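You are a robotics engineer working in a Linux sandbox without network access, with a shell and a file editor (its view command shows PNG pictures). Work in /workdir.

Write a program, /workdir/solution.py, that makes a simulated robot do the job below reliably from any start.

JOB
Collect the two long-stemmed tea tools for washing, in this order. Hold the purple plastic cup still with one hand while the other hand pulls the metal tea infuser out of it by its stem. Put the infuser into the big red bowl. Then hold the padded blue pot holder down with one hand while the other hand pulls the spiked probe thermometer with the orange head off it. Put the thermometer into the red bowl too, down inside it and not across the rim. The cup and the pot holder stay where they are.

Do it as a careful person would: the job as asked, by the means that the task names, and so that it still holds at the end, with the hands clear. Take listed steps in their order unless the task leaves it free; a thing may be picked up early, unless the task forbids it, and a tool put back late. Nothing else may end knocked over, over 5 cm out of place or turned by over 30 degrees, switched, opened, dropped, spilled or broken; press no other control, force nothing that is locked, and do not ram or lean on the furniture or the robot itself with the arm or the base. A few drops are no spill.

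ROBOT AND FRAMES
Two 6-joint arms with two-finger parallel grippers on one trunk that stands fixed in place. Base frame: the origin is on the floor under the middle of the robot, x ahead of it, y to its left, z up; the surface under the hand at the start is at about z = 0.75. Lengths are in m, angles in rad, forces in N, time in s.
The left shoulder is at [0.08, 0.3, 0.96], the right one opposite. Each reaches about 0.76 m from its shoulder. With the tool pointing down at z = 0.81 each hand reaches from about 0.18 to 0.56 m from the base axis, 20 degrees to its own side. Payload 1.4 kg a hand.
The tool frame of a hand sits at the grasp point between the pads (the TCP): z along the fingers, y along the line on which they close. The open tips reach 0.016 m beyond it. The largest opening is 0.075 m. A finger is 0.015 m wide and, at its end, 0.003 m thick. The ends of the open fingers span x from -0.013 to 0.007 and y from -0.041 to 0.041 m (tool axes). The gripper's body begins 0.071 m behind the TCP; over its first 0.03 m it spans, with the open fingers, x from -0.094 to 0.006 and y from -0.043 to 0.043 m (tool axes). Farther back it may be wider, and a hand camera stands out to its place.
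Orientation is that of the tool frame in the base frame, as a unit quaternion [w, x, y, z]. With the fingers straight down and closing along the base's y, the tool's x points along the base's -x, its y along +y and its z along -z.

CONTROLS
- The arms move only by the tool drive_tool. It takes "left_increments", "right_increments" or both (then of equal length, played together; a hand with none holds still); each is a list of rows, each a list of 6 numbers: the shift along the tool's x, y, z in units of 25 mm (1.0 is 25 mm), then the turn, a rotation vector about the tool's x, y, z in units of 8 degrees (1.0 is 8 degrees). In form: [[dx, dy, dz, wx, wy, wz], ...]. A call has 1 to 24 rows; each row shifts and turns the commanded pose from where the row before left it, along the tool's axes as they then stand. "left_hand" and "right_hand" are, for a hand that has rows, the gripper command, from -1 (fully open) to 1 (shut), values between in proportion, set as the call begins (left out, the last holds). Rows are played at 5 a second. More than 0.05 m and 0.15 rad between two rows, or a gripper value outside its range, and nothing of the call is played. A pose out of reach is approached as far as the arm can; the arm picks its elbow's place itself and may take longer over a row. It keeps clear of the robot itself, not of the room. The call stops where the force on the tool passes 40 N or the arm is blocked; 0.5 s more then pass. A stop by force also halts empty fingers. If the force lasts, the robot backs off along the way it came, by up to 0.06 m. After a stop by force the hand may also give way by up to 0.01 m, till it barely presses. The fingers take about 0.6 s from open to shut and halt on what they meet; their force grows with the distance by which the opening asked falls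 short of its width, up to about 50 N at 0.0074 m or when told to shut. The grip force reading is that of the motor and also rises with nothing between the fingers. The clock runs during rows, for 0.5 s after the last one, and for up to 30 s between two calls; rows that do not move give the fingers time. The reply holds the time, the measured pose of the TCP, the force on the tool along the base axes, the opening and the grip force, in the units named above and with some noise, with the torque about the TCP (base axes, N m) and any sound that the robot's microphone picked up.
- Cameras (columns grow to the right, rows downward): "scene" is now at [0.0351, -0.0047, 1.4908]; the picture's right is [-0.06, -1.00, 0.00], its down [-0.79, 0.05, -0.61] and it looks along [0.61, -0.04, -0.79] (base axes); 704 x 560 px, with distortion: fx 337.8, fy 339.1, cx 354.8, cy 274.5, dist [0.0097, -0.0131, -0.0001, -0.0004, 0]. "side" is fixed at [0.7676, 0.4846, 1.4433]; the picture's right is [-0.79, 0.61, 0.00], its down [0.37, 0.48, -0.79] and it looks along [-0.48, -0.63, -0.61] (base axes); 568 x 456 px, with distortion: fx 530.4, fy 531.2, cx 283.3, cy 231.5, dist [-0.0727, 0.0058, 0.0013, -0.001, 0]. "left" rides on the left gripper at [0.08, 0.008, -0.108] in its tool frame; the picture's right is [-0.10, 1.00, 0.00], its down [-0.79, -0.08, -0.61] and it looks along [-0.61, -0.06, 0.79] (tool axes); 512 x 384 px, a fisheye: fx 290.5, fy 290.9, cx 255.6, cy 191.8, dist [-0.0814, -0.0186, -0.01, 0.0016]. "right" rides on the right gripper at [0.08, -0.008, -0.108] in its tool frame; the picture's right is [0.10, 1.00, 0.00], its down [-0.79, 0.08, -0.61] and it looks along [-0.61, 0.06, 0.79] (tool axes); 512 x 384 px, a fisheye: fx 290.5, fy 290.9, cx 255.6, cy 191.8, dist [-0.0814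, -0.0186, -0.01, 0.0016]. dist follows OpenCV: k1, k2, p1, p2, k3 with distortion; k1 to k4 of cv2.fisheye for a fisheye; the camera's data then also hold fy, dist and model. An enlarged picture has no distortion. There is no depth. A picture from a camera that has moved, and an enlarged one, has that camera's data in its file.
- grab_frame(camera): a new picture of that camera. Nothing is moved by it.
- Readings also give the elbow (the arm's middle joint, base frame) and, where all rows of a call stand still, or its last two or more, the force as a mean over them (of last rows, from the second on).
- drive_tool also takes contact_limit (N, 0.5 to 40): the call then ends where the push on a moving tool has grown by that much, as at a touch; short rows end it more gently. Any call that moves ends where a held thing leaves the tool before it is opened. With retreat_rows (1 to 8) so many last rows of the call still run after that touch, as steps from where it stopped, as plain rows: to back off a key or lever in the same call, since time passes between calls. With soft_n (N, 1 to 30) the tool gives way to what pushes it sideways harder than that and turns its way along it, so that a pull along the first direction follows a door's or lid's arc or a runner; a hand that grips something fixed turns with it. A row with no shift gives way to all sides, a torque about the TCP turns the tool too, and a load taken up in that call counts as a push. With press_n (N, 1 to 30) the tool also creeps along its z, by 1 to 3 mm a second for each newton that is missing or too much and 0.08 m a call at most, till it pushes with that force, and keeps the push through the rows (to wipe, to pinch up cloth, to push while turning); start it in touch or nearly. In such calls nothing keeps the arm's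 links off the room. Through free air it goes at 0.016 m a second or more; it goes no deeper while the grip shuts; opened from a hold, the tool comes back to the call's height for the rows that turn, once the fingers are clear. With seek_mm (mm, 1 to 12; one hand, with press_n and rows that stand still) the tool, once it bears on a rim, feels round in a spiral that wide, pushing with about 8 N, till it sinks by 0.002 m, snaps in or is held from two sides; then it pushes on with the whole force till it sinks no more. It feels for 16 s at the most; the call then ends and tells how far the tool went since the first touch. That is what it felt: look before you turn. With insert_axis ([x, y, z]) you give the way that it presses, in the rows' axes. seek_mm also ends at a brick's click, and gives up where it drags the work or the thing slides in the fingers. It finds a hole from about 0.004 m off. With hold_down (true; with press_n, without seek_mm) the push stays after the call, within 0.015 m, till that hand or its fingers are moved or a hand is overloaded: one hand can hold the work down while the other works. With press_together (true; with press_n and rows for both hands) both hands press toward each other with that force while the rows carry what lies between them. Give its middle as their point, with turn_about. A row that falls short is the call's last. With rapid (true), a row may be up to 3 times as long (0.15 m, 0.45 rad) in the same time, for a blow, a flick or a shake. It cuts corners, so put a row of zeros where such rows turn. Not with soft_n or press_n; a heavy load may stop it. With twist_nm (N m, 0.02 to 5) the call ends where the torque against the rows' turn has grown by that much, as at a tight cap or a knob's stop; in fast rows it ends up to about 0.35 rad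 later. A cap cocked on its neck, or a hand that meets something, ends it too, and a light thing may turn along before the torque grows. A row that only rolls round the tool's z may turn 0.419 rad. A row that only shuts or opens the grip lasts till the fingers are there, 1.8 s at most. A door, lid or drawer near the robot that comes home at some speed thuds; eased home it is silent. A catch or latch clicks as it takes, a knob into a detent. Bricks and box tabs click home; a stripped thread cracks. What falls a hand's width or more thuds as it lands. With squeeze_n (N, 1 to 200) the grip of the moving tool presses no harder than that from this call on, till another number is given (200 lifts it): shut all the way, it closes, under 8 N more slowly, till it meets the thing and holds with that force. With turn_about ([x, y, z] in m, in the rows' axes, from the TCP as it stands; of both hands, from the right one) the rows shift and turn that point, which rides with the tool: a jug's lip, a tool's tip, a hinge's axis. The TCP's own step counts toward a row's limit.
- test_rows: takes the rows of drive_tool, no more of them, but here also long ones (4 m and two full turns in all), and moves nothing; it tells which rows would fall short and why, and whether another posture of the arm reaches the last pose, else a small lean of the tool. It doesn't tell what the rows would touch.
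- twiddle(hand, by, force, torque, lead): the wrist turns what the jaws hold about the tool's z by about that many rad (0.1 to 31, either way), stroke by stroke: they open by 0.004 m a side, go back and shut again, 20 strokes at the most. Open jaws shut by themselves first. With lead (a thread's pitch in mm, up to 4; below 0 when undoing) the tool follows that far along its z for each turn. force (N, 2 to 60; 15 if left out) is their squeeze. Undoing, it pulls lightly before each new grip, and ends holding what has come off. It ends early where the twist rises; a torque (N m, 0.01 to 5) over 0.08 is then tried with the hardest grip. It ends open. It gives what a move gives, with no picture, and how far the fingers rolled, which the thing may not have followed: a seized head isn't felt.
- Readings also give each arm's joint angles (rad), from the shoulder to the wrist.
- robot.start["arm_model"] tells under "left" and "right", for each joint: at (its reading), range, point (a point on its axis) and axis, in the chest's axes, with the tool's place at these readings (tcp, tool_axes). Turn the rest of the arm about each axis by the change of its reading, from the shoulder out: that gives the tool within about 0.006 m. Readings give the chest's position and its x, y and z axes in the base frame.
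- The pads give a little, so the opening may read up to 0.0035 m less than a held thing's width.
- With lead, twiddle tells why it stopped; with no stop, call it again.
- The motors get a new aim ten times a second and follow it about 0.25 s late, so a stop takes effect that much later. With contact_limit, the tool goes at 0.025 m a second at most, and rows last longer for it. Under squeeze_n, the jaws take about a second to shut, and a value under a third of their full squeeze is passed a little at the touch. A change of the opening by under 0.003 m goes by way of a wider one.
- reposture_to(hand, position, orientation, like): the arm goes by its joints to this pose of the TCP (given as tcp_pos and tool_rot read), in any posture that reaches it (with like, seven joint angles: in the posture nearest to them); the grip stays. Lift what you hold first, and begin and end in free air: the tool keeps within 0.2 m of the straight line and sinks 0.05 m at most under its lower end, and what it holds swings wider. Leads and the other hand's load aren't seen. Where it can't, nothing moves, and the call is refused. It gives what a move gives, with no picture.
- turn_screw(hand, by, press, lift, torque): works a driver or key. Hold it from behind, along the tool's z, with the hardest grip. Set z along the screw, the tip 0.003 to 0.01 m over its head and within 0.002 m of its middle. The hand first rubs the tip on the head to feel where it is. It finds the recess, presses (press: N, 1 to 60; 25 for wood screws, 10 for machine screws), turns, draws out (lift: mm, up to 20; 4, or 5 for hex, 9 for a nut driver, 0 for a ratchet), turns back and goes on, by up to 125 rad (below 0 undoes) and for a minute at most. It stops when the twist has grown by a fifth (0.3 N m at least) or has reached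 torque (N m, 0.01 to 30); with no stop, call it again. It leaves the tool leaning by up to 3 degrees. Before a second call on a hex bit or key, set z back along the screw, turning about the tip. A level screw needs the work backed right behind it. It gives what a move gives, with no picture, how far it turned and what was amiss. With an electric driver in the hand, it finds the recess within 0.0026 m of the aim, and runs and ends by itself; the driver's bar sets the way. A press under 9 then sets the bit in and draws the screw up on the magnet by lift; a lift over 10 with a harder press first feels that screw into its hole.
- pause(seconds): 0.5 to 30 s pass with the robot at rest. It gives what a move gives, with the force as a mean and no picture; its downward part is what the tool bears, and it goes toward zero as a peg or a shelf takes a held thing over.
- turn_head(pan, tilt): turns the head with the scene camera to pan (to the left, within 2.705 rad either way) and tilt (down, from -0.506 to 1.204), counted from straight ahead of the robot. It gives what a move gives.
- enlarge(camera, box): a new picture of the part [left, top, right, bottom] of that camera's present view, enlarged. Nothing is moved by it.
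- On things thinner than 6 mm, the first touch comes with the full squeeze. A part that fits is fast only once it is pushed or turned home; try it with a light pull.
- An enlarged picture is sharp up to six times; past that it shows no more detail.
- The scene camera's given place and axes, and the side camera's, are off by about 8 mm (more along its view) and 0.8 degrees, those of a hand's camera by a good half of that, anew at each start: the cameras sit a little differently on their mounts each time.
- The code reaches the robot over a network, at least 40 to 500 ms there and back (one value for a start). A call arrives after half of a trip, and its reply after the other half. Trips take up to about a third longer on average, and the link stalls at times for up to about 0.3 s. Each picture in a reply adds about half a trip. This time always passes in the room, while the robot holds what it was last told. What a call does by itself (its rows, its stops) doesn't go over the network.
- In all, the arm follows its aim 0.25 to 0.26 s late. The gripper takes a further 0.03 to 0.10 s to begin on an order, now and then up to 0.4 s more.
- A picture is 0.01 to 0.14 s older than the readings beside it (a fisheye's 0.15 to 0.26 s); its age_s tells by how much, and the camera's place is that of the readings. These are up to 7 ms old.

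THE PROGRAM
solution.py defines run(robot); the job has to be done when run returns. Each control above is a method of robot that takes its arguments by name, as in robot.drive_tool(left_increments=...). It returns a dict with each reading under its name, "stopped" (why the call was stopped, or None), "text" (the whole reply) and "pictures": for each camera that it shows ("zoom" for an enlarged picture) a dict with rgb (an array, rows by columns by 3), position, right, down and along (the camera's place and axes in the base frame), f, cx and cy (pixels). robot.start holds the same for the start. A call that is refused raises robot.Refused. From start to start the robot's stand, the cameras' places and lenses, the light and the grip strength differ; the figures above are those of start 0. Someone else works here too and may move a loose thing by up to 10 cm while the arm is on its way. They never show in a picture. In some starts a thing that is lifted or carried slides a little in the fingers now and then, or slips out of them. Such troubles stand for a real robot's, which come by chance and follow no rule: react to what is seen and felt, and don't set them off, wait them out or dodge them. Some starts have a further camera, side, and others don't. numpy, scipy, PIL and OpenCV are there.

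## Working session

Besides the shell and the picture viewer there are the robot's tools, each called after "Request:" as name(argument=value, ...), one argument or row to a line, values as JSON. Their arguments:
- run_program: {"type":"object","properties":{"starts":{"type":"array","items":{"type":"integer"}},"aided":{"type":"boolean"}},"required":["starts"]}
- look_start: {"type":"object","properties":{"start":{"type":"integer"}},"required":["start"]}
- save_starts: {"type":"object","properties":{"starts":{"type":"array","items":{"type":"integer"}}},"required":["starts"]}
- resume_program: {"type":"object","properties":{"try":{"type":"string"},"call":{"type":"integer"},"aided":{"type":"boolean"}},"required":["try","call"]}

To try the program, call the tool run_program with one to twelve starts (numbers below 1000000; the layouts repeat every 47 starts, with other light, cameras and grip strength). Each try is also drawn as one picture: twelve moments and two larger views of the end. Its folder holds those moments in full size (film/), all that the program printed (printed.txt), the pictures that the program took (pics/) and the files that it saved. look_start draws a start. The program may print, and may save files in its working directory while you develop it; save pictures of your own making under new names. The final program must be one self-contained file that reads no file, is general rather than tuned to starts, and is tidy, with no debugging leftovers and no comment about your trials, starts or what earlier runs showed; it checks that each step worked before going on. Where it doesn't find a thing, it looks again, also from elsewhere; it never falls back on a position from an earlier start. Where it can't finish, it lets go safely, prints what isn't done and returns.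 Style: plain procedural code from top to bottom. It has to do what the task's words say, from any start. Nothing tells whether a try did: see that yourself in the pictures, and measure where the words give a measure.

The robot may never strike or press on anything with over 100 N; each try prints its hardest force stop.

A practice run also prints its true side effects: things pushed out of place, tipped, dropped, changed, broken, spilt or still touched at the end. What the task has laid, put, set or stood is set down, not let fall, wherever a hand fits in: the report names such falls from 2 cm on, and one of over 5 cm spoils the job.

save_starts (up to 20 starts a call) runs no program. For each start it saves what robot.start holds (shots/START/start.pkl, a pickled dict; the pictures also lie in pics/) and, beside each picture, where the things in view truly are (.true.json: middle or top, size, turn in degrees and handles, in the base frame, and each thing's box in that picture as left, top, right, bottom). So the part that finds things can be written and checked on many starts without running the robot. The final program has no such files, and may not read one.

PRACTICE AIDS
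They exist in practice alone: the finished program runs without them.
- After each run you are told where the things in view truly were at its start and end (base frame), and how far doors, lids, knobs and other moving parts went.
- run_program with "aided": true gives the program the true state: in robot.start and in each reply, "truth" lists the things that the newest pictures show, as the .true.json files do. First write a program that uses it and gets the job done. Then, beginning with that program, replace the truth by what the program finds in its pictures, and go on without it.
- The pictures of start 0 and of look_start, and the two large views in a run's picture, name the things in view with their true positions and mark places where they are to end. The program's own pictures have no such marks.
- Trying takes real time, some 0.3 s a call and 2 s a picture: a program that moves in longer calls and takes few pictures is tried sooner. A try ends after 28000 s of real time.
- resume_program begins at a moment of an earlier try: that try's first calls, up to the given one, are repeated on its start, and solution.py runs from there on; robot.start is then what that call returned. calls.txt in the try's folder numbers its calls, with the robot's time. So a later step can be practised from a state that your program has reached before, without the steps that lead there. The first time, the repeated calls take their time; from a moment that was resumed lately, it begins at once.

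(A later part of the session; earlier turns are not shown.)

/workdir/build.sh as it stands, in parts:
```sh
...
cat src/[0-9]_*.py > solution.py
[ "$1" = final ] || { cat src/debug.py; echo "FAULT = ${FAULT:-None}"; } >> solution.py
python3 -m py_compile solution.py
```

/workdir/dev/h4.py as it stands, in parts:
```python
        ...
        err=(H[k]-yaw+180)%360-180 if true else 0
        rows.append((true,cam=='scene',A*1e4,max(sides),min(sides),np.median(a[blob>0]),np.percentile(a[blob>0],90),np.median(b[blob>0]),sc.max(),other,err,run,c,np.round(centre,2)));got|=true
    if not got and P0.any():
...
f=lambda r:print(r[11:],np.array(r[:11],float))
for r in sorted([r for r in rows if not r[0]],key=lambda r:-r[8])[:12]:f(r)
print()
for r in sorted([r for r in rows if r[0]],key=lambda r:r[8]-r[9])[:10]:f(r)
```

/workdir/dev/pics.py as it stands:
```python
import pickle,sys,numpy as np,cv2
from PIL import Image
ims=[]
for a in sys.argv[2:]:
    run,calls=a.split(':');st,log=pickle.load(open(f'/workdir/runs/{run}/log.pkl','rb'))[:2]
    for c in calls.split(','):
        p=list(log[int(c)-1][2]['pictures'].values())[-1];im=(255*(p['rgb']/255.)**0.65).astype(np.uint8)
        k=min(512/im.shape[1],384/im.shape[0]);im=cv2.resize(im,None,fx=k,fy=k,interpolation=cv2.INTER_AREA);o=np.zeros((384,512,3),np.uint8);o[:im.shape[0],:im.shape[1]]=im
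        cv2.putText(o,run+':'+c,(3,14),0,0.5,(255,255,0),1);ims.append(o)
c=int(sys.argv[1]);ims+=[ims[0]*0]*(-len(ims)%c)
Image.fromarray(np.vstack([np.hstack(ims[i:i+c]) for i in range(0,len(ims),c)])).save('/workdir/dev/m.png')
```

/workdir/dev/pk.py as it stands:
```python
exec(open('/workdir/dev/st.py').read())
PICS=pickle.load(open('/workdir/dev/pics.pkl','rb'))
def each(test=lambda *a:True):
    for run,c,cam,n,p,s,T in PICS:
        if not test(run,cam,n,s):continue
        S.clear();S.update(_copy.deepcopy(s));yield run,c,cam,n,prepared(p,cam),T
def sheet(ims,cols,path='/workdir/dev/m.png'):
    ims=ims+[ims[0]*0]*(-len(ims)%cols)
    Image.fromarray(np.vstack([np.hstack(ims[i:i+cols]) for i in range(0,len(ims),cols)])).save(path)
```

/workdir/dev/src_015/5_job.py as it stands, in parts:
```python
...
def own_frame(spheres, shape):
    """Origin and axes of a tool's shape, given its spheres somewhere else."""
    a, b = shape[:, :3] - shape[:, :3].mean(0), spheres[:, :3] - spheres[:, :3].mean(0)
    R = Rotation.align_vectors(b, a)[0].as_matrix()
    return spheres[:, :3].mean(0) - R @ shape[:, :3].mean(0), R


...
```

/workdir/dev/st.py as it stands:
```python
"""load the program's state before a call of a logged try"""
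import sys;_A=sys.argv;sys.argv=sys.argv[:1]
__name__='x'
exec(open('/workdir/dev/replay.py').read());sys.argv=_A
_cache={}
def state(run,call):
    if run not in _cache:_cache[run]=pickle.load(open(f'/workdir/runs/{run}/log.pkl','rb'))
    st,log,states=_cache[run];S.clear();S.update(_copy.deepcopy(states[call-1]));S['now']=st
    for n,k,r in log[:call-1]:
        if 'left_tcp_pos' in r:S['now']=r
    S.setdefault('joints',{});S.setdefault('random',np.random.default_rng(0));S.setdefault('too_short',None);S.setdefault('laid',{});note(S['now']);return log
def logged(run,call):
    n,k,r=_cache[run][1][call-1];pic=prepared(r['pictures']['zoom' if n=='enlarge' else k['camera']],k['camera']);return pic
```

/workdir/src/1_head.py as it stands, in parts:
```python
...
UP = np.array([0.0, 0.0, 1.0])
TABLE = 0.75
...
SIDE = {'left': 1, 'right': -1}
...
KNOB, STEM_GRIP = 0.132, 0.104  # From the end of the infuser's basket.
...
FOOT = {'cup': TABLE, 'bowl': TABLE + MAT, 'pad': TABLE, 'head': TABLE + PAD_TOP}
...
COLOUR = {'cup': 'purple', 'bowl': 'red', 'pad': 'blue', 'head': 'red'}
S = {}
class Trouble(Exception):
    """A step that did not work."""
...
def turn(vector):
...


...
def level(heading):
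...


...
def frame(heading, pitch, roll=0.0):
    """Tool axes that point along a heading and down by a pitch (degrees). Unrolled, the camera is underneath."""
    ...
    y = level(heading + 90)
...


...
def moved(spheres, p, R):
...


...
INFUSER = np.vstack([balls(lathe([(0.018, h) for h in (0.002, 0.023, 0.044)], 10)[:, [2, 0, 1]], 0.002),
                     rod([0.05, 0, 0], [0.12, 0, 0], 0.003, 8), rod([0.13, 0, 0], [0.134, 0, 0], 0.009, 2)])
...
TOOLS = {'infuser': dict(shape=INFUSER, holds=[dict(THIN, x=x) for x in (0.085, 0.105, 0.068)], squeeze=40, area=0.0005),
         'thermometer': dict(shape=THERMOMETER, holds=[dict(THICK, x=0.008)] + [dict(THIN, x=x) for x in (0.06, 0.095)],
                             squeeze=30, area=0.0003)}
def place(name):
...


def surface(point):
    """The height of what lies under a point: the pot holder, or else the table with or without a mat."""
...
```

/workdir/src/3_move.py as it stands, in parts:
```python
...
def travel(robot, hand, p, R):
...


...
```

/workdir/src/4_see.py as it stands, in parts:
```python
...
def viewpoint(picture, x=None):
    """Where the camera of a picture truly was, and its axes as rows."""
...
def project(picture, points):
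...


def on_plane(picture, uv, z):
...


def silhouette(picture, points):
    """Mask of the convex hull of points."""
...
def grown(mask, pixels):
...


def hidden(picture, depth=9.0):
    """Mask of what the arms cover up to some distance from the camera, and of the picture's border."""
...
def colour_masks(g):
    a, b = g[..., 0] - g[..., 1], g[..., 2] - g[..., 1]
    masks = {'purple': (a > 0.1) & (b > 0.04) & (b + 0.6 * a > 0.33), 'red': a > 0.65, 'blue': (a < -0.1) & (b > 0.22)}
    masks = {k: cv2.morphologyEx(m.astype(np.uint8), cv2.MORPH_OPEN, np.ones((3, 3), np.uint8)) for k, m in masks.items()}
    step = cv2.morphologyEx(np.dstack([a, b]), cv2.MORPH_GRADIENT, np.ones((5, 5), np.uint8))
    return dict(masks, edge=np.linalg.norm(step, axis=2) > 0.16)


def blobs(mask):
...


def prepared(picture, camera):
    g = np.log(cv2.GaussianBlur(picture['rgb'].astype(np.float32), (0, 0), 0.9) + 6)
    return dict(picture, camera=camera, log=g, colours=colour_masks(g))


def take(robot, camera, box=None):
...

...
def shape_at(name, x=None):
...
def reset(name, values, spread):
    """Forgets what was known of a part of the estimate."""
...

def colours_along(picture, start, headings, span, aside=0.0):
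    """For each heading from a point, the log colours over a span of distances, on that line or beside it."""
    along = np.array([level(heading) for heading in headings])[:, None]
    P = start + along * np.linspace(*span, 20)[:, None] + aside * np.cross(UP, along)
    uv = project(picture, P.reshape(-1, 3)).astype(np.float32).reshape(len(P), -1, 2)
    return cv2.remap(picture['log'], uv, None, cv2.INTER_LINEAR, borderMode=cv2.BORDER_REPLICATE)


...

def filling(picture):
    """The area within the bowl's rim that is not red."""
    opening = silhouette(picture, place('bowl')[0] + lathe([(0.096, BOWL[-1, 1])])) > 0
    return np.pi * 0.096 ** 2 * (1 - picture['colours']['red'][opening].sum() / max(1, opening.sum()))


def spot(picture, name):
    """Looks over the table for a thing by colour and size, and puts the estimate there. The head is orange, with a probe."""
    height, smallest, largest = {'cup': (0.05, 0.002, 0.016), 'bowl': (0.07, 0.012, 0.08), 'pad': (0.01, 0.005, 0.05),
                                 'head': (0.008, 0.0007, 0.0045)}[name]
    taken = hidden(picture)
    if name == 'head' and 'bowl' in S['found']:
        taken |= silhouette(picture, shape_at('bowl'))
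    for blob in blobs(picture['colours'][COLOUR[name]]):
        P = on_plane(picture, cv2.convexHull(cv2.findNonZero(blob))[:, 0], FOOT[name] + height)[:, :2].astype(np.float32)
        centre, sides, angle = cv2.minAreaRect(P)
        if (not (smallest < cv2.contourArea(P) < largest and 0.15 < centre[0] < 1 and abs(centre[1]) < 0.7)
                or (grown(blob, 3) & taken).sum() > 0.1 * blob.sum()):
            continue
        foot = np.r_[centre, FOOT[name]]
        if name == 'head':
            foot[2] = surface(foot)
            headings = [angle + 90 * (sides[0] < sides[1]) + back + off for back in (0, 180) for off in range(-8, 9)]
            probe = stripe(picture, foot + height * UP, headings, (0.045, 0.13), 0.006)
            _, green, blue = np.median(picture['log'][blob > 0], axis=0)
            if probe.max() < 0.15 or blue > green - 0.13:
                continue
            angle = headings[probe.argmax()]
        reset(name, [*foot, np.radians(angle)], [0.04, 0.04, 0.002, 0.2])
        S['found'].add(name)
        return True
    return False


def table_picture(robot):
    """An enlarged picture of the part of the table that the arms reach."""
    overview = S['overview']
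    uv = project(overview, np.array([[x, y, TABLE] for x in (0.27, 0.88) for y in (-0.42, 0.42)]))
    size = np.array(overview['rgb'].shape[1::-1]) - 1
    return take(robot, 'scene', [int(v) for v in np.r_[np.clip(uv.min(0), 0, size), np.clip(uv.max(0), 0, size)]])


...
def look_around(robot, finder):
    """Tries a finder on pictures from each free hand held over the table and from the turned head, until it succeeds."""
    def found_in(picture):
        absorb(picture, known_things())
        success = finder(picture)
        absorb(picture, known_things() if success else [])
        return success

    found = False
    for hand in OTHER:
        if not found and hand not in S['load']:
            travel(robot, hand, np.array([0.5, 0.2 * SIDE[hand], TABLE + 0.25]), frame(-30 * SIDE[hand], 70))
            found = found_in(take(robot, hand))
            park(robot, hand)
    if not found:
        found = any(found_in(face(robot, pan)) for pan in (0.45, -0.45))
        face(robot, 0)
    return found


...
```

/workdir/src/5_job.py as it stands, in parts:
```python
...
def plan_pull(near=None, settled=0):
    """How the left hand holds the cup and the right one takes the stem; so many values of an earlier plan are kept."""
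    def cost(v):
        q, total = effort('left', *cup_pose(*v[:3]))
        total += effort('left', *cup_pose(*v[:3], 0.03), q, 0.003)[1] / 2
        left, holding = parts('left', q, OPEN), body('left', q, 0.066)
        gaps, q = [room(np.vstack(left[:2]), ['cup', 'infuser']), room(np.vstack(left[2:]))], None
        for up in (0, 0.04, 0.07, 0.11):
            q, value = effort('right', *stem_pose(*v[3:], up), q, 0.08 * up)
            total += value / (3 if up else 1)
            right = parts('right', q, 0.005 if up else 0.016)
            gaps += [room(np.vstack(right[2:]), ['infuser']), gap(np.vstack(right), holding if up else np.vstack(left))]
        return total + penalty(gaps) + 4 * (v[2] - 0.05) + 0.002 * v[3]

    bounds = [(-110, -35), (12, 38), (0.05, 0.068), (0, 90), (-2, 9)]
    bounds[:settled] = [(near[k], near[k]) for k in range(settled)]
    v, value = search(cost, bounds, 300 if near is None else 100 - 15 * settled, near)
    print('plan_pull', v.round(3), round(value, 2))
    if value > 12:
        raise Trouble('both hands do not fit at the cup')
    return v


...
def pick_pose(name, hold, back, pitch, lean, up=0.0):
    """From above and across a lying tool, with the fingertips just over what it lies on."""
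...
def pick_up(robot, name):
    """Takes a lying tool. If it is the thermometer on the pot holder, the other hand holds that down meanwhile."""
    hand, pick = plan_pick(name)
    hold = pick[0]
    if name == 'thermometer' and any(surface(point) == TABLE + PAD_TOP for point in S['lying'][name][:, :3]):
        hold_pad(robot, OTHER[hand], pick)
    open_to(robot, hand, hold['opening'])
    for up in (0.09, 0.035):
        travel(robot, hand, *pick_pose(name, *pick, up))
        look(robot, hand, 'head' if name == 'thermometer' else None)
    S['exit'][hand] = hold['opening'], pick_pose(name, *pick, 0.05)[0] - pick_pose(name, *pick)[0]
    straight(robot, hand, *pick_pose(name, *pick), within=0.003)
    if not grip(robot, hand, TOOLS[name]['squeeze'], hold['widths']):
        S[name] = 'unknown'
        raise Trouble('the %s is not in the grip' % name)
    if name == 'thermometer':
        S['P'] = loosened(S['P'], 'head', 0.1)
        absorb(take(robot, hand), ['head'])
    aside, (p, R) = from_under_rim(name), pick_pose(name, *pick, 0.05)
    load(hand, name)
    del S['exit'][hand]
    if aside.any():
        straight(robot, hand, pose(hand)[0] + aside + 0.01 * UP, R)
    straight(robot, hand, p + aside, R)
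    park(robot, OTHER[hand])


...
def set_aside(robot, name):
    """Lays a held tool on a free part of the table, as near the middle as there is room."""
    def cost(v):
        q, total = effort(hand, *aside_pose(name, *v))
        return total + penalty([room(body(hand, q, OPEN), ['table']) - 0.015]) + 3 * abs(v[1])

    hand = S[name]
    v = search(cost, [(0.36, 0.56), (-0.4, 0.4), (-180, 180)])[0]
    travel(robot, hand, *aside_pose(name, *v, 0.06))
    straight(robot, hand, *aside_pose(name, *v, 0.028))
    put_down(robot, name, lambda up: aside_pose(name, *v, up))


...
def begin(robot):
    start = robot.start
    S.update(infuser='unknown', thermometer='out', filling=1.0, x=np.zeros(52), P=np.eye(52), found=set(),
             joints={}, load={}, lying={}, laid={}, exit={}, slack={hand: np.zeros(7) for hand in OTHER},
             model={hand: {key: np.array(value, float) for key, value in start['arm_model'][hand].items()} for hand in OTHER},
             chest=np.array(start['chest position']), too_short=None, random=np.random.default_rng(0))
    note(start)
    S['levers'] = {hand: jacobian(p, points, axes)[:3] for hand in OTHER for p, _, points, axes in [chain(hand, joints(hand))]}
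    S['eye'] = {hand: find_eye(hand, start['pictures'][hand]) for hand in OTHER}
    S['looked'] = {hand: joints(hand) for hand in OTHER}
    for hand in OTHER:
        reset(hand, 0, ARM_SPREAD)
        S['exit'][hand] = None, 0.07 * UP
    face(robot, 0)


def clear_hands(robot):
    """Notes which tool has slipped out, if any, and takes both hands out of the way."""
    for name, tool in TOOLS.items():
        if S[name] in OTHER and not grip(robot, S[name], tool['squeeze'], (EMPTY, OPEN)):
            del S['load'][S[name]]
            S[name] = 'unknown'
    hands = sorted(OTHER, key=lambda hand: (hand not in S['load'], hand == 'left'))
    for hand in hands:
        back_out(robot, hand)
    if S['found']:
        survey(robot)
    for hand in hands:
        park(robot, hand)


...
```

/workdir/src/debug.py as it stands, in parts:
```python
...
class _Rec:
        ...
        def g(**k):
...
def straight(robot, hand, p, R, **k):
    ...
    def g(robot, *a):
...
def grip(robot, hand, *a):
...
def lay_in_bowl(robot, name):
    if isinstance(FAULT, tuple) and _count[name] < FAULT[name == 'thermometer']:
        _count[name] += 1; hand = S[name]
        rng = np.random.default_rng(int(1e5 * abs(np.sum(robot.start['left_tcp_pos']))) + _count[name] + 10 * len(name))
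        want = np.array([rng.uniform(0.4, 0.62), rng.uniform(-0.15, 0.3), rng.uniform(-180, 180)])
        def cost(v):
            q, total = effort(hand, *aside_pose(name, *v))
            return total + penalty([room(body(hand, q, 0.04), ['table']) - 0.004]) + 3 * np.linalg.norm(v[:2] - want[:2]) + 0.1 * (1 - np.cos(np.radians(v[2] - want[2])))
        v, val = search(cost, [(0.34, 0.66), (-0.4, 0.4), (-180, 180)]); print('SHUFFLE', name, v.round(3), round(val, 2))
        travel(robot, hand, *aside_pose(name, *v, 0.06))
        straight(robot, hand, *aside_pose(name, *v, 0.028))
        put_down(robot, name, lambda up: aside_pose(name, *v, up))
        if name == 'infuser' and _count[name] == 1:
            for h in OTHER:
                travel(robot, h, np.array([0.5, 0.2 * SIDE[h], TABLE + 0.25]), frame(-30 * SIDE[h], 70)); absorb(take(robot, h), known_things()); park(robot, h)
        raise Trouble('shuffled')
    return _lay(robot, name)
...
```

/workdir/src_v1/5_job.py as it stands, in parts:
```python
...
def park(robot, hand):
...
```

```bash
cd /workdir && sed -e "s/b<-0.05/b<-0.1/" -e "s/np.percentile(a\[blob>0\],90)/(blob\&pic['colours']['red']).sum()\/blob.sum()/" -e "s/key=lambda r:-r\[8\]/key=lambda r:-r[6]/" -e "s/key=lambda r:r\[8\]-r\[9\]/key=lambda r:r[6]/" dev/h4.py > dev/h6.py && python3 dev/h6.py; python3 dev/pics.py 3 014_start3:8 018_start7:15 018_start8:48 018_start38:54 018_start8:248 016_start33:72
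```

```text
missed 014_start3 8 right grab_frame
missed 018_start38 54 right grab_frame
missed 018_start7 15 scene grab_frame
missed 018_start8 48 left grab_frame
missed 018_start8 51 right grab_frame
area long short a a90 b probe other err
true 1 scene 1 86
[[14.148  0.067  0.023  0.663  0.542 -0.479  0.379  0.021 -2.407]
 [17.894  0.071  0.027  0.675  0.611 -0.462  0.68   0.032 -1.958]
 [19.239  0.073  0.029  0.749  0.88  -0.313  1.471  0.044  0.336]
 [23.045  0.077  0.034  0.874  0.942 -0.244  1.757  0.188  2.549]
 [23.325  0.082  0.035  0.914  0.965 -0.22   1.83   0.223  3.451]]
true 1 scene 0 27
[[ 9.557  0.048  0.026  0.687  0.492 -0.577  0.217  0.02  -6.949]
 [19.369  0.076  0.026  0.705  0.601 -0.564  0.424  0.021 -5.792]
 [20.694  0.084  0.028  0.78   0.803 -0.396  1.198  0.049 -0.407]
 [26.424  0.085  0.038  0.854  0.872 -0.353  1.466  0.41   1.946]
 [28.091  0.095  0.041  0.858  0.882 -0.347  1.494  0.516  2.396]]
true 0 scene 1 68
[[ 7.359  0.048  0.01   0.517  0.    -0.867  0.032  0.024  0.   ]
 [ 7.74   0.065  0.012  0.525  0.    -0.801  0.049  0.029  0.   ]
 [13.471  0.094  0.021  0.548  0.    -0.616  0.148  0.081  0.   ]
 [27.319  0.121  0.035  0.594  0.    -0.431  0.461  0.398  0.   ]
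 [33.662  0.134  0.044  0.599  0.017 -0.394  0.568  0.472  0.   ]]
true 0 scene 0 21
[[ 7.215  0.034  0.014  0.531  0.    -0.926  0.033  0.008  0.   ]
 [ 7.743  0.035  0.015  0.532  0.    -0.855  0.069  0.011  0.   ]
 [10.635  0.06   0.029  0.603  0.    -0.75   0.182  0.025  0.   ]
 [17.674  0.098  0.041  0.616  0.347 -0.177  0.371  0.045  0.   ]
 [22.834  0.106  0.046  0.62   0.359 -0.148  0.5    0.066  0.   ]]
('014_start3', 11, array([0.77, 0.57])) [ 0.     0.    14.54   0.043  0.041  0.615  0.359 -0.148  0.069  0.02   0.   ]
('015_start30', 11, array([0.78, 0.61])) [ 0.     0.    17.674  0.047  0.046  0.614  0.347 -0.198  0.119  0.028  0.   ]
('017_start36', 11, array([0.79, 0.55])) [ 0.     0.     9.395  0.034  0.032  0.62   0.176 -0.264  0.182  0.021  0.   ]
('017_start35', 11, array([0.71, 0.55])) [ 0.     0.    10.635  0.039  0.034  0.608  0.158 -0.226  0.033  0.015  0.   ]
('016_start32', 40, array([ 0.19, -0.21])) [ 0.     1.     8.126  0.068  0.014  0.539  0.017 -0.459  0.297  0.175  0.   ]
('014_start21', 34, array([0.25, 0.54])) [ 0.     1.    33.662  0.134  0.035  0.538  0.    -0.501  0.55   0.246  0.   ]
('014_start21', 34, array([0.21, 0.44])) [ 0.     1.    14.436  0.071  0.028  0.522  0.    -0.485  0.303  0.223  0.   ]
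('014_start22', 5, array([0.72, 0.44])) [ 0.     1.     9.195  0.092  0.011  0.561  0.    -0.788  0.045  0.039  0.   ]
('014_start22', 11, array([0.72, 0.46])) [ 0.     0.    10.971  0.092  0.014  0.575  0.    -0.798  0.5    0.036  0.   ]
('014_start22', 50, array([0.72, 0.46])) [ 0.     1.     9.112  0.092  0.011  0.557  0.    -0.765  0.071  0.03   0.   ]
('015_start24', 5, array([0.69, 0.41])) [ 0.     1.    20.939  0.103  0.03   0.579  0.    -0.751  0.061  0.056  0.   ]
('015_start24', 5, array([0.69, 0.3 ])) [ 0.     1.     9.307  0.092  0.013  0.573  0.    -0.747  0.036  0.031  0.   ]

('018_start8', 248, array([0.45, 0.27])) [ 1.     0.    23.257  0.095  0.033  0.687  0.492 -0.577  0.217  0.138  2.396]
('017_start36', 7, array([0.49, 0.17])) [ 1.     1.    19.005  0.073  0.028  0.665  0.542 -0.284  0.967  0.043  0.014]
('018_start8', 186, array([0.53, 0.28])) [ 1.     1.    23.215  0.076  0.034  0.663  0.554 -0.355  0.518  0.097 -0.985]
('018_start8', 185, array([0.53, 0.28])) [ 1.     1.    23.318  0.077  0.034  0.668  0.584 -0.376  0.498  0.118 -0.989]
('015_start29', 8, array([0.43, 0.18])) [ 1.     0.    19.447  0.082  0.026  0.698  0.588 -0.351  1.275  0.138 -0.497]
('018_start8', 219, array([0.33, 0.25])) [ 1.     1.    23.048  0.082  0.033  0.706  0.604 -0.466  1.602  0.068  2.075]
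('018_start8', 218, array([0.33, 0.25])) [ 1.     1.    23.036  0.082  0.033  0.713  0.611 -0.462  1.683  0.058  0.424]
('016_start31', 69, array([0.43, 0.23])) [ 1.     1.    19.009  0.073  0.028  0.671  0.612 -0.292  1.335  0.032  1.553]
('015_start29', 5, array([0.43, 0.17])) [ 1.     1.    19.147  0.073  0.028  0.67   0.617 -0.281  1.227  0.148 -1.666]
('018_start38', 11, array([0.48, 0.17])) [ 1.     0.    20.902  0.084  0.028  0.722  0.631 -0.393  1.352  0.035  1.844]
```

View /workdir/dev/m.png

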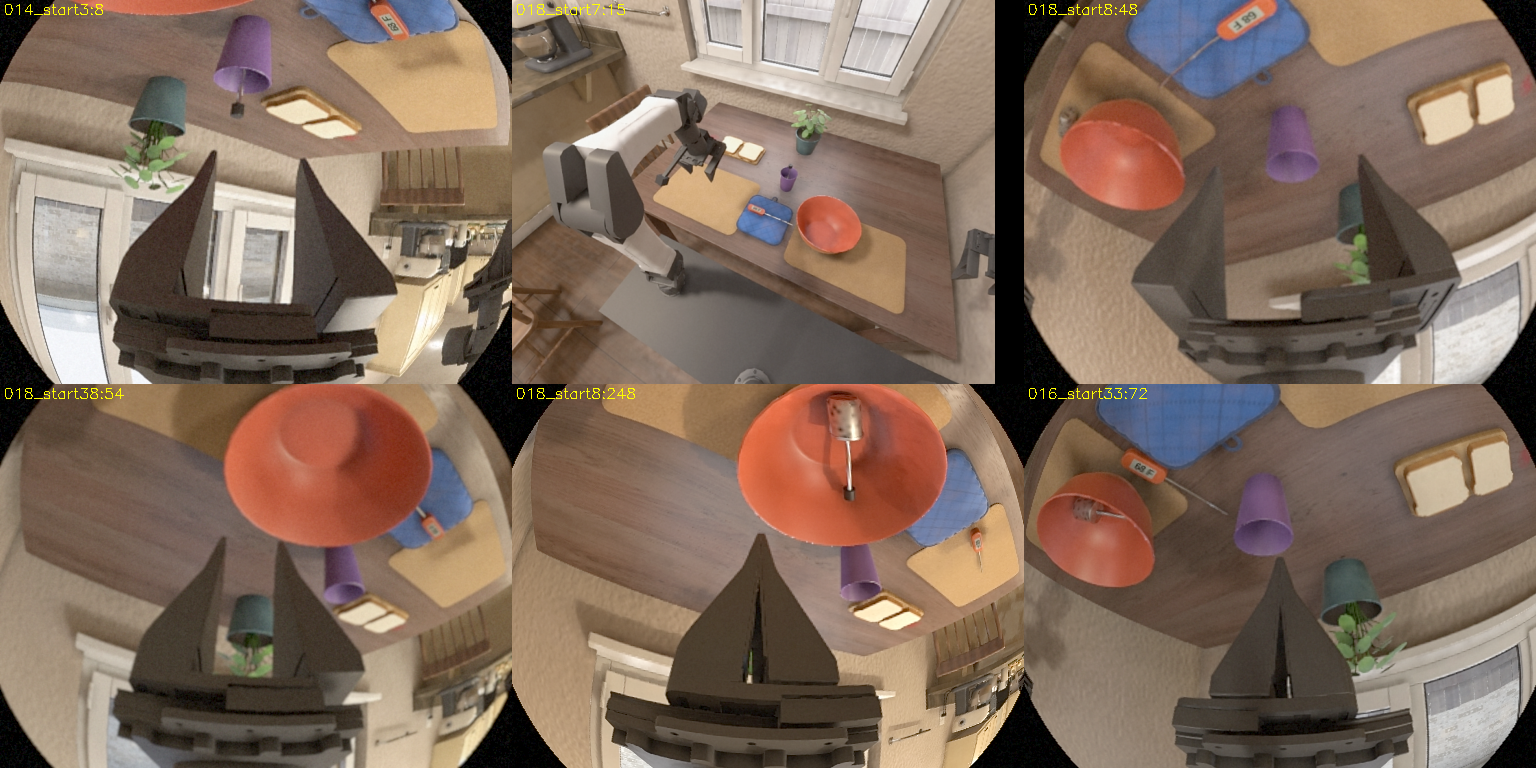

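```bash
cd /workdir && cp -r src dev/src_018 && python3 - <<'EOF'
import re
def sub(path, old, new):
    s=open(path).read(); assert s.count(old)==1,(path,old,s.count(old)); open(path,'w').write(s.replace(old,new))
p='src/4_see.py'
sub(p,"""    masks = {'purple': (a > 0.1) & (b > 0.04) & (b + 0.6 * a > 0.33), 'red': a > 0.65, 'blue': (a < -0.1) & (b > 0.22)}
""","""    masks = {'purple': (a > 0.1) & (b > 0.04) & (b + 0.6 * a > 0.33), 'blue': (a < -0.1) & (b > 0.22),
             'red': a > 0.65, 'orange': (a > 0.5) & (b < -0.1)}
""")
s=open(p).read()
a=s.index('def spot(picture, name):'); b=s.index('def table_picture')
s=s[:a]+'''def probe_heading(picture, middle, axis):
    """The heading on which a probe leaves a head that lies along an axis, or None."""
    headings = [axis + back + off for back in (0, 180) for off in range(-12, 13, 2)]
    clearness = np.max([stripe(picture, middle + aside * level(axis + 90), headings, (0.045, 0.13), 0.006)
                        for aside in np.linspace(-0.008, 0.008, 9)], axis=0)
    return headings[clearness.argmax()] if clearness.max() > 0.2 else None


def spot(picture, name):
    """Looks over the table for a thing by colour and size, and puts the estimate there."""
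    colour, height, smallest, largest = {'cup': ('purple', 0.05, 0.002, 0.016), 'bowl': ('red', 0.07, 0.012, 0.08),
                                         'pad': ('blue', 0.01, 0.005, 0.05), 'head': ('orange', 0.008, 0.0007, 0.0045)}[name]
    taken = hidden(picture)
    if name == 'head' and 'bowl' in S['found']:
        taken |= silhouette(picture, shape_at('bowl'))
    for blob in blobs(picture['colours'][colour]):
        P = on_plane(picture, cv2.convexHull(cv2.findNonZero(blob))[:, 0], FOOT[name] + height)[:, :2].astype(np.float32)
        centre, sides, angle = cv2.minAreaRect(P)
        if (not (smallest < cv2.contourArea(P) < largest and 0.15 < centre[0] < 1 and abs(centre[1]) < 0.7)
                or (grown(blob, 3) & taken).sum() > 0.1 * blob.sum()
                or (blob & picture['colours'][COLOUR[name]]).sum() < 0.25 * blob.sum()):
            continue
        foot = np.r_[centre, FOOT[name]]
        if name == 'head':
            foot[2] = surface(foot)
            angle = probe_heading(picture, foot + height * UP, angle + 90 * (sides[0] < sides[1]))
        if angle is not None:
            reset(name, [*foot, np.radians(angle)], [0.04, 0.04, 0.002, 0.2])
            S['found'].add(name)
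            return True
    return False


'''+s[b:]
a=s.index('def colours_along'); b=s.index('def filling')
s=s[:a]+'''def values_along(picture, start, headings, span, aside=0.0, layer='log'):
    """For each heading from a point, a layer of a picture over a span of distances, on that line or beside it."""
    along = np.array([level(heading) for heading in headings])[:, None]
    P = start + along * np.linspace(*span, 20)[:, None] + aside * np.cross(UP, along)
    uv = project(picture, P.reshape(-1, 3)).astype(np.float32).reshape(len(P), -1, 2)
    return cv2.remap(picture[layer], uv, None, cv2.INTER_LINEAR, borderMode=cv2.BORDER_REPLICATE)


def stripe(picture, start, headings, span, aside):
    """For each heading from a point, how much the line over a span of distances differs from both its sides."""
    middle, one, two = [values_along(picture, start, headings, span, side) for side in (0, aside, -aside)]
    return np.median(np.minimum(np.linalg.norm(middle - one, axis=2), np.linalg.norm(middle - two, axis=2)), axis=1)


def pixels_per_metre(picture):
    return picture['f'] / np.linalg.norm(viewpoint(picture)[0] - place('pad')[0])


def dark_spots(picture):
    """Pixels of dark spots of about the size of the infuser's knob, the darkest first."""
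    scale = pixels_per_metre(picture)
    disc = cv2.getStructuringElement(cv2.MORPH_ELLIPSE, (int(0.03 * scale) | 1,) * 2)
    dark = cv2.morphologyEx(cv2.GaussianBlur(picture['light'], (0, 0), 0.003 * scale), cv2.MORPH_BLACKHAT, disc)
    v, u = np.nonzero((dark == cv2.dilate(dark, disc)) & (dark > 0.3) & (hidden(picture) == 0))
    return np.column_stack([u, v])[np.argsort(-dark[v, u])]


def knob_over_cup(picture):
    knob = place('cup')[0] + KNOB * UP
    return any(np.linalg.norm(on_plane(picture, uv, knob[2]) - knob) < 0.02 for uv in dark_spots(picture))


def infuser_likeness(picture, knob, headings):
    """For each heading, the weakest of the signs of a dark round knob, a thin bright stem and a grey dotted basket."""
    stem, basket = (knob + 0.003 * UP, headings, (0.016, 0.075)), (knob + 0.012 * UP, headings, (0.092, 0.124))
    black = values_along(picture, knob, [0], (0, 0), layer='light').mean()
    around = values_along(picture, knob, headings, (0.016, 0.02), layer='light').mean(1)
    dark = min((np.percentile(around, 5) - black) / 0.5, (np.median(picture['light']) - black) / 0.7)
    return np.minimum(dark, np.min([(np.median(values_along(picture, *stem, layer='light'), axis=1) - black) / 0.75,
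                                    (np.percentile(values_along(picture, *basket, layer='light'), 75, axis=1) - black) / 0.95,
                                    stripe(picture, *stem, 0.007) / 0.36, stripe(picture, *basket, 0.034) / 0.33,
                                    2.4 - 4 * np.median(np.ptp(values_along(picture, *basket), axis=2), axis=1),
                                    np.median(values_along(picture, *basket, layer='dots'), axis=1) / 0.8], axis=0))


def spot_infuser(picture):
    """Looks for the infuser lying on the table, but not where a hand has twice found nothing, and notes where."""
    scale, headings, best = pixels_per_metre(picture), np.arange(0, 360, 2), (0.7, None, None)
    corners = cv2.cornerMinEigenVal(picture['light'], int(0.024 * scale) | 1, 3)
    picture = dict(picture, dots=0.02 * scale * np.sqrt(np.maximum(0, corners)))
    taken = silhouette(picture, shape_at('bowl'))
    if S['thermometer'] == 'out':
        taken |= grown(silhouette(picture, shape_at('head')), 3)
    for u, v in dark_spots(picture)[:60]:
        knob = on_plane(picture, (u, v), surface(on_plane(picture, (u, v), TABLE + 0.012)[0]) + 0.01)[0]
        in_vain = sum(np.linalg.norm(knob - tried) < 0.015 for tried in S['tried'])
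        if 0.27 < knob[0] < 0.85 and abs(knob[1]) < 0.55 and not taken[v, u] and in_vain < 2:
            likeness = infuser_likeness(picture, knob, headings)
            if likeness.max() > best[0]:
                best = likeness.max(), knob, headings[likeness.argmax()]
    print('spot_infuser', best)
    if best[1] is not None:
        R = turn([0, 0, np.radians(best[2] + 180)]) @ turn([0, 0.085, 0])
        S['lying']['infuser'] = moved(INFUSER, best[1] - KNOB * R[:, 0], R)
        S['tried'].append(best[1])
    return best[1] is not None


'''+s[b:]
open(p,'w').write(s)
sub(p,"return dict(picture, camera=camera, log=g, colours=colour_masks(g))","return dict(picture, camera=camera, log=g, light=g.max(2), colours=colour_masks(g))")
sub(p,"""        if not found and hand not in S['load']:
            travel(robot, hand, np.array([0.5, 0.2 * SIDE[hand], TABLE + 0.25]), frame(-30 * SIDE[hand], 70))
            found = found_in(take(robot, hand))
            park(robot, hand)
""","""        for x, pitch in ((0.5, 70), (0.38, 85)):
            if not found and hand not in S['load']:
                travel(robot, hand, np.array([x, 0.18 * SIDE[hand], TABLE + 0.24]), frame(-30 * SIDE[hand], pitch))
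                found = found_in(take(robot, hand))
        park(robot, hand)
""")
p='src/5_job.py'
sub(p,"""    S['exit'][hand] = hold['opening'], pick_pose(name, *pick, 0.05)[0] - pick_pose(name, *pick)[0]
    straight(robot, hand, *pick_pose(name, *pick), within=0.003)
    if not grip(robot, hand, TOOLS[name]['squeeze'], hold['widths']):
        S[name] = 'unknown'
        raise Trouble('the %s is not in the grip' % name)
    if name == 'thermometer':
""","""    S['exit'][hand] = hold['opening'], pick_pose(name, *pick, 0.05)[0] - pick_pose(name, *pick)[0]
    straight(robot, hand, *pick_pose(name, *pick), within=0.003)
    if not grip(robot, hand, TOOLS[name]['squeeze'], hold['widths']):
        raise Trouble('the %s is not in the grip' % name)
    if name == 'thermometer':
""")
sub(p,"""            del S['load'][S[name]]
            S[name] = 'unknown'
""","""            del S['load'][S[name]]
            S[name] = 'unknown'
    if S['infuser'] == 'out':
        S['infuser'] = 'unknown'
""")
sub(p,"[(0.36, 0.56), (-0.4, 0.4), (-180, 180)]","[(0.42, 0.56), (-0.4, 0.4), (-180, 180)]")
sub(p,"""    if value > 12:
        raise Trouble('both hands do not fit at the cup')""","""    if value > 8:
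        raise Trouble('both hands do not fit at the cup')""")
sub(p,"""    if value > 12:
        raise Trouble('both hands do not fit at the pot holder')""","""    if value > 8:
        raise Trouble('both hands do not fit at the pot holder')""")
sub(p,"too_short=None, random","too_short=None, tried=[], random")
sub('src/debug.py',"[(0.34, 0.66), (-0.4, 0.4), (-180, 180)]","[(0.42, 0.66), (-0.4, 0.4), (-180, 180)]")
sub('src/debug.py',"rng.uniform(0.4, 0.62)","rng.uniform(0.44, 0.62)")
EOF
grep -n "colours_along" src/*.py; sed -i "s/S.setdefault('laid',{});note/S.setdefault('laid',{});S.setdefault('tried',[]);note/" dev/st.py; sed -i "s/S.update(_copy.deepcopy(s));/S.update(_copy.deepcopy(s));S['tried']=[];/" dev/pk.py
cat > dev/i5.py <<'EOF'
exec(open('/workdir/dev/pk.py').read())
import io,contextlib
for run,c,cam,n,pic,T in each():
    t=T.get('tea infuser');lying=t and 0.76<t['centre'][2]<0.782 and t['tilt']>80
    buf=io.StringIO()
    with contextlib.redirect_stdout(buf):ok=spot_infuser(pic)
    if ok:
        o,a=own_frame(S['lying']['infuser'],INFUSER);m=o+0.07*a[:,0]
        err=np.linalg.norm((m-t['centre'])[:2]) if t else 9
        print('OK   ' if err<0.02 else 'FALSE',run,c,cam,n,S['infuser'],'err %.3f'%err,buf.getvalue().strip()[13:],t and t['centre'])
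    elif lying:
        uv=project(pic,np.array(t['centre']))[0].astype(int);m=grown(hidden(pic)|silhouette(pic,shape_at('bowl')),15)
        vis=0<uv[0]<m.shape[1] and 0<uv[1]<m.shape[0] and not m[uv[1],uv[0]]
        print('MISS ' if vis else 'hid  ',run,c,cam,n,t['centre'])
EOF
python3 dev/i5.py
```

```text
FALSE 015_start27 51 scene enlarge bowl err 0.305 (np.float64(0.7178765377955731), array([0.449, 0.256, 0.772]), np.int64(182)) [0.462, -0.042, 0.791]
FALSE 015_start29 5 scene enlarge cup err 0.177 (np.float64(0.7624130249023438), array([0.458, 0.213, 0.762]), np.int64(254)) [0.61, 0.1, 0.824]
hid   016_start31 39 scene enlarge [0.617, -0.037, 0.771]
OK    016_start31 41 scene enlarge out err 0.019 (np.float64(1.065738812781835), array([ 0.655, -0.093,  0.762]), np.int64(108)) [0.617, -0.037, 0.771]
FALSE 016_start31 54 scene enlarge out err 0.021 (np.float64(0.9816064238548279), array([ 0.657, -0.094,  0.762]), np.int64(108)) [0.617, -0.037, 0.771]
FALSE 016_start31 67 scene enlarge unknown err 0.020 (np.float64(0.9585993593728931), array([ 0.659, -0.095,  0.762]), np.int64(110)) [0.617, -0.037, 0.771]
FALSE 016_start31 69 scene enlarge out err 0.021 (np.float64(0.9676378811183325), array([ 0.659, -0.095,  0.762]), np.int64(110)) [0.617, -0.037, 0.771]
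FALSE 016_start31 128 scene enlarge unknown err 0.020 (np.float64(0.9676024913787842), array([ 0.659, -0.094,  0.762]), np.int64(110)) [0.617, -0.037, 0.771]
OK    016_start31 130 scene enlarge out err 0.019 (np.float64(1.0390459836533743), array([ 0.659, -0.092,  0.762]), np.int64(112)) [0.617, -0.037, 0.771]
OK    016_start34 39 scene enlarge unknown err 0.009 (np.float64(1.2160944938659668), array([0.607, 0.167, 0.762]), np.int64(276)) [0.606, 0.1, 0.771]
OK    016_start34 41 scene enlarge out err 0.008 (np.float64(1.0358734130859375), array([0.608, 0.167, 0.762]), np.int64(274)) [0.606, 0.1, 0.771]
FALSE 017_start41 50 scene enlarge bowl err 9.000 (np.float64(0.757932186126709), array([0.337, 0.028, 0.772]), np.int64(346)) None
hid   018_start38 51 left grab_frame [0.467, -0.256, 0.775]
FALSE 018_start38 54 right grab_frame unknown err 0.314 (np.float64(0.7123332023620605), array([0.39 , 0.021, 0.772]), np.int64(36)) [0.467, -0.256, 0.775]
OK    018_start38 56 scene enlarge unknown err 0.018 (np.float64(1.0876030921936035), array([ 0.535, -0.297,  0.762]), np.int64(144)) [0.467, -0.256, 0.775]
OK    018_start38 57 scene enlarge out err 0.018 (np.float64(1.1345263719558716), array([ 0.535, -0.296,  0.762]), np.int64(146)) [0.467, -0.256, 0.775]
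OK    018_start38 80 scene enlarge unknown err 0.011 (np.float64(1.0216971635818481), array([ 0.395, -0.281,  0.762]), np.int64(110)) [0.37, -0.212, 0.775]
OK    018_start38 81 scene enlarge out err 0.011 (np.float64(1.014954924583435), array([ 0.395, -0.281,  0.762]), np.int64(110)) [0.37, -0.212, 0.775]
FALSE 018_start38 174 scene enlarge out err 0.342 (np.float64(0.8244423866271973), array([0.508, 0.01 , 0.762]), np.int64(100)) [0.222, -0.133, 0.02]
FALSE 018_start7 9 left grab_frame unknown err 0.074 (np.float64(0.7269498109817505), array([0.727, 0.081, 0.762]), np.int64(150)) [0.61, 0.15, 0.824]
hid   018_start7 76 left grab_frame [0.586, -0.138, 0.771]
OK    018_start7 79 right grab_frame unknown err 0.006 (np.float64(1.126771150914639), array([ 0.571, -0.201,  0.762]), np.int64(72)) [0.586, -0.138, 0.771]
hid   018_start7 81 scene enlarge [0.586, -0.138, 0.771]
hid   018_start7 82 scene enlarge [0.586, -0.138, 0.771]
hid   018_start7 95 scene enlarge [0.586, -0.138, 0.771]
hid   018_start7 123 scene enlarge [0.586, -0.138, 0.771]
hid   018_start7 193 scene enlarge [0.586, -0.138, 0.771]
hid   018_start7 207 scene enlarge [0.586, -0.138, 0.771]
hid   018_start8 48 left grab_frame [0.396, -0.215, 0.775]
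FALSE 018_start8 51 right grab_frame unknown err 0.299 (np.float64(0.7773202061653137), array([0.387, 0.022, 0.772]), np.int64(96)) [0.396, -0.215, 0.775]
OK    018_start8 53 scene enlarge unknown err 0.012 (np.float64(1.0848584175109863), array([ 0.426, -0.281,  0.762]), np.int64(110)) [0.396, -0.215, 0.775]
OK    018_start8 54 scene enlarge out err 0.012 (np.float64(1.120246410369873), array([ 0.425, -0.28 ,  0.762]), np.int64(108)) [0.396, -0.215, 0.775]
OK    018_start8 77 scene enlarge unknown err 0.012 (np.float64(0.8543750643730164), array([ 0.609, -0.266,  0.762]), np.int64(198)) [0.538, -0.285, 0.775]
OK    018_start8 78 scene enlarge out err 0.013 (np.float64(0.8639015555381775), array([ 0.609, -0.266,  0.762]), np.int64(198)) [0.538, -0.285, 0.775]
OK    018_start8 105 scene enlarge unknown err 0.009 (np.float64(0.8674883842468262), array([ 0.51 , -0.266,  0.762]), np.int64(260)) [0.491, -0.326, 0.775]
OK    018_start8 106 scene enlarge out err 0.010 (np.float64(1.0085657835006714), array([ 0.504, -0.265,  0.762]), np.int64(268)) [0.491, -0.326, 0.775]
OK    018_start8 120 scene enlarge unknown err 0.010 (np.float64(0.982353150844574), array([ 0.503, -0.266,  0.762]), np.int64(268)) [0.491, -0.326, 0.775]
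OK    018_start8 123 scene enlarge out err 0.010 (np.float64(0.981626033782959), array([ 0.503, -0.266,  0.762]), np.int64(268)) [0.491, -0.326, 0.775]
FALSE 018_start8 218 scene enlarge bowl err 0.374 (np.float64(0.7534358330164087), array([0.341, 0.238, 0.762]), np.int64(204)) [0.508, -0.088, 0.789]
```

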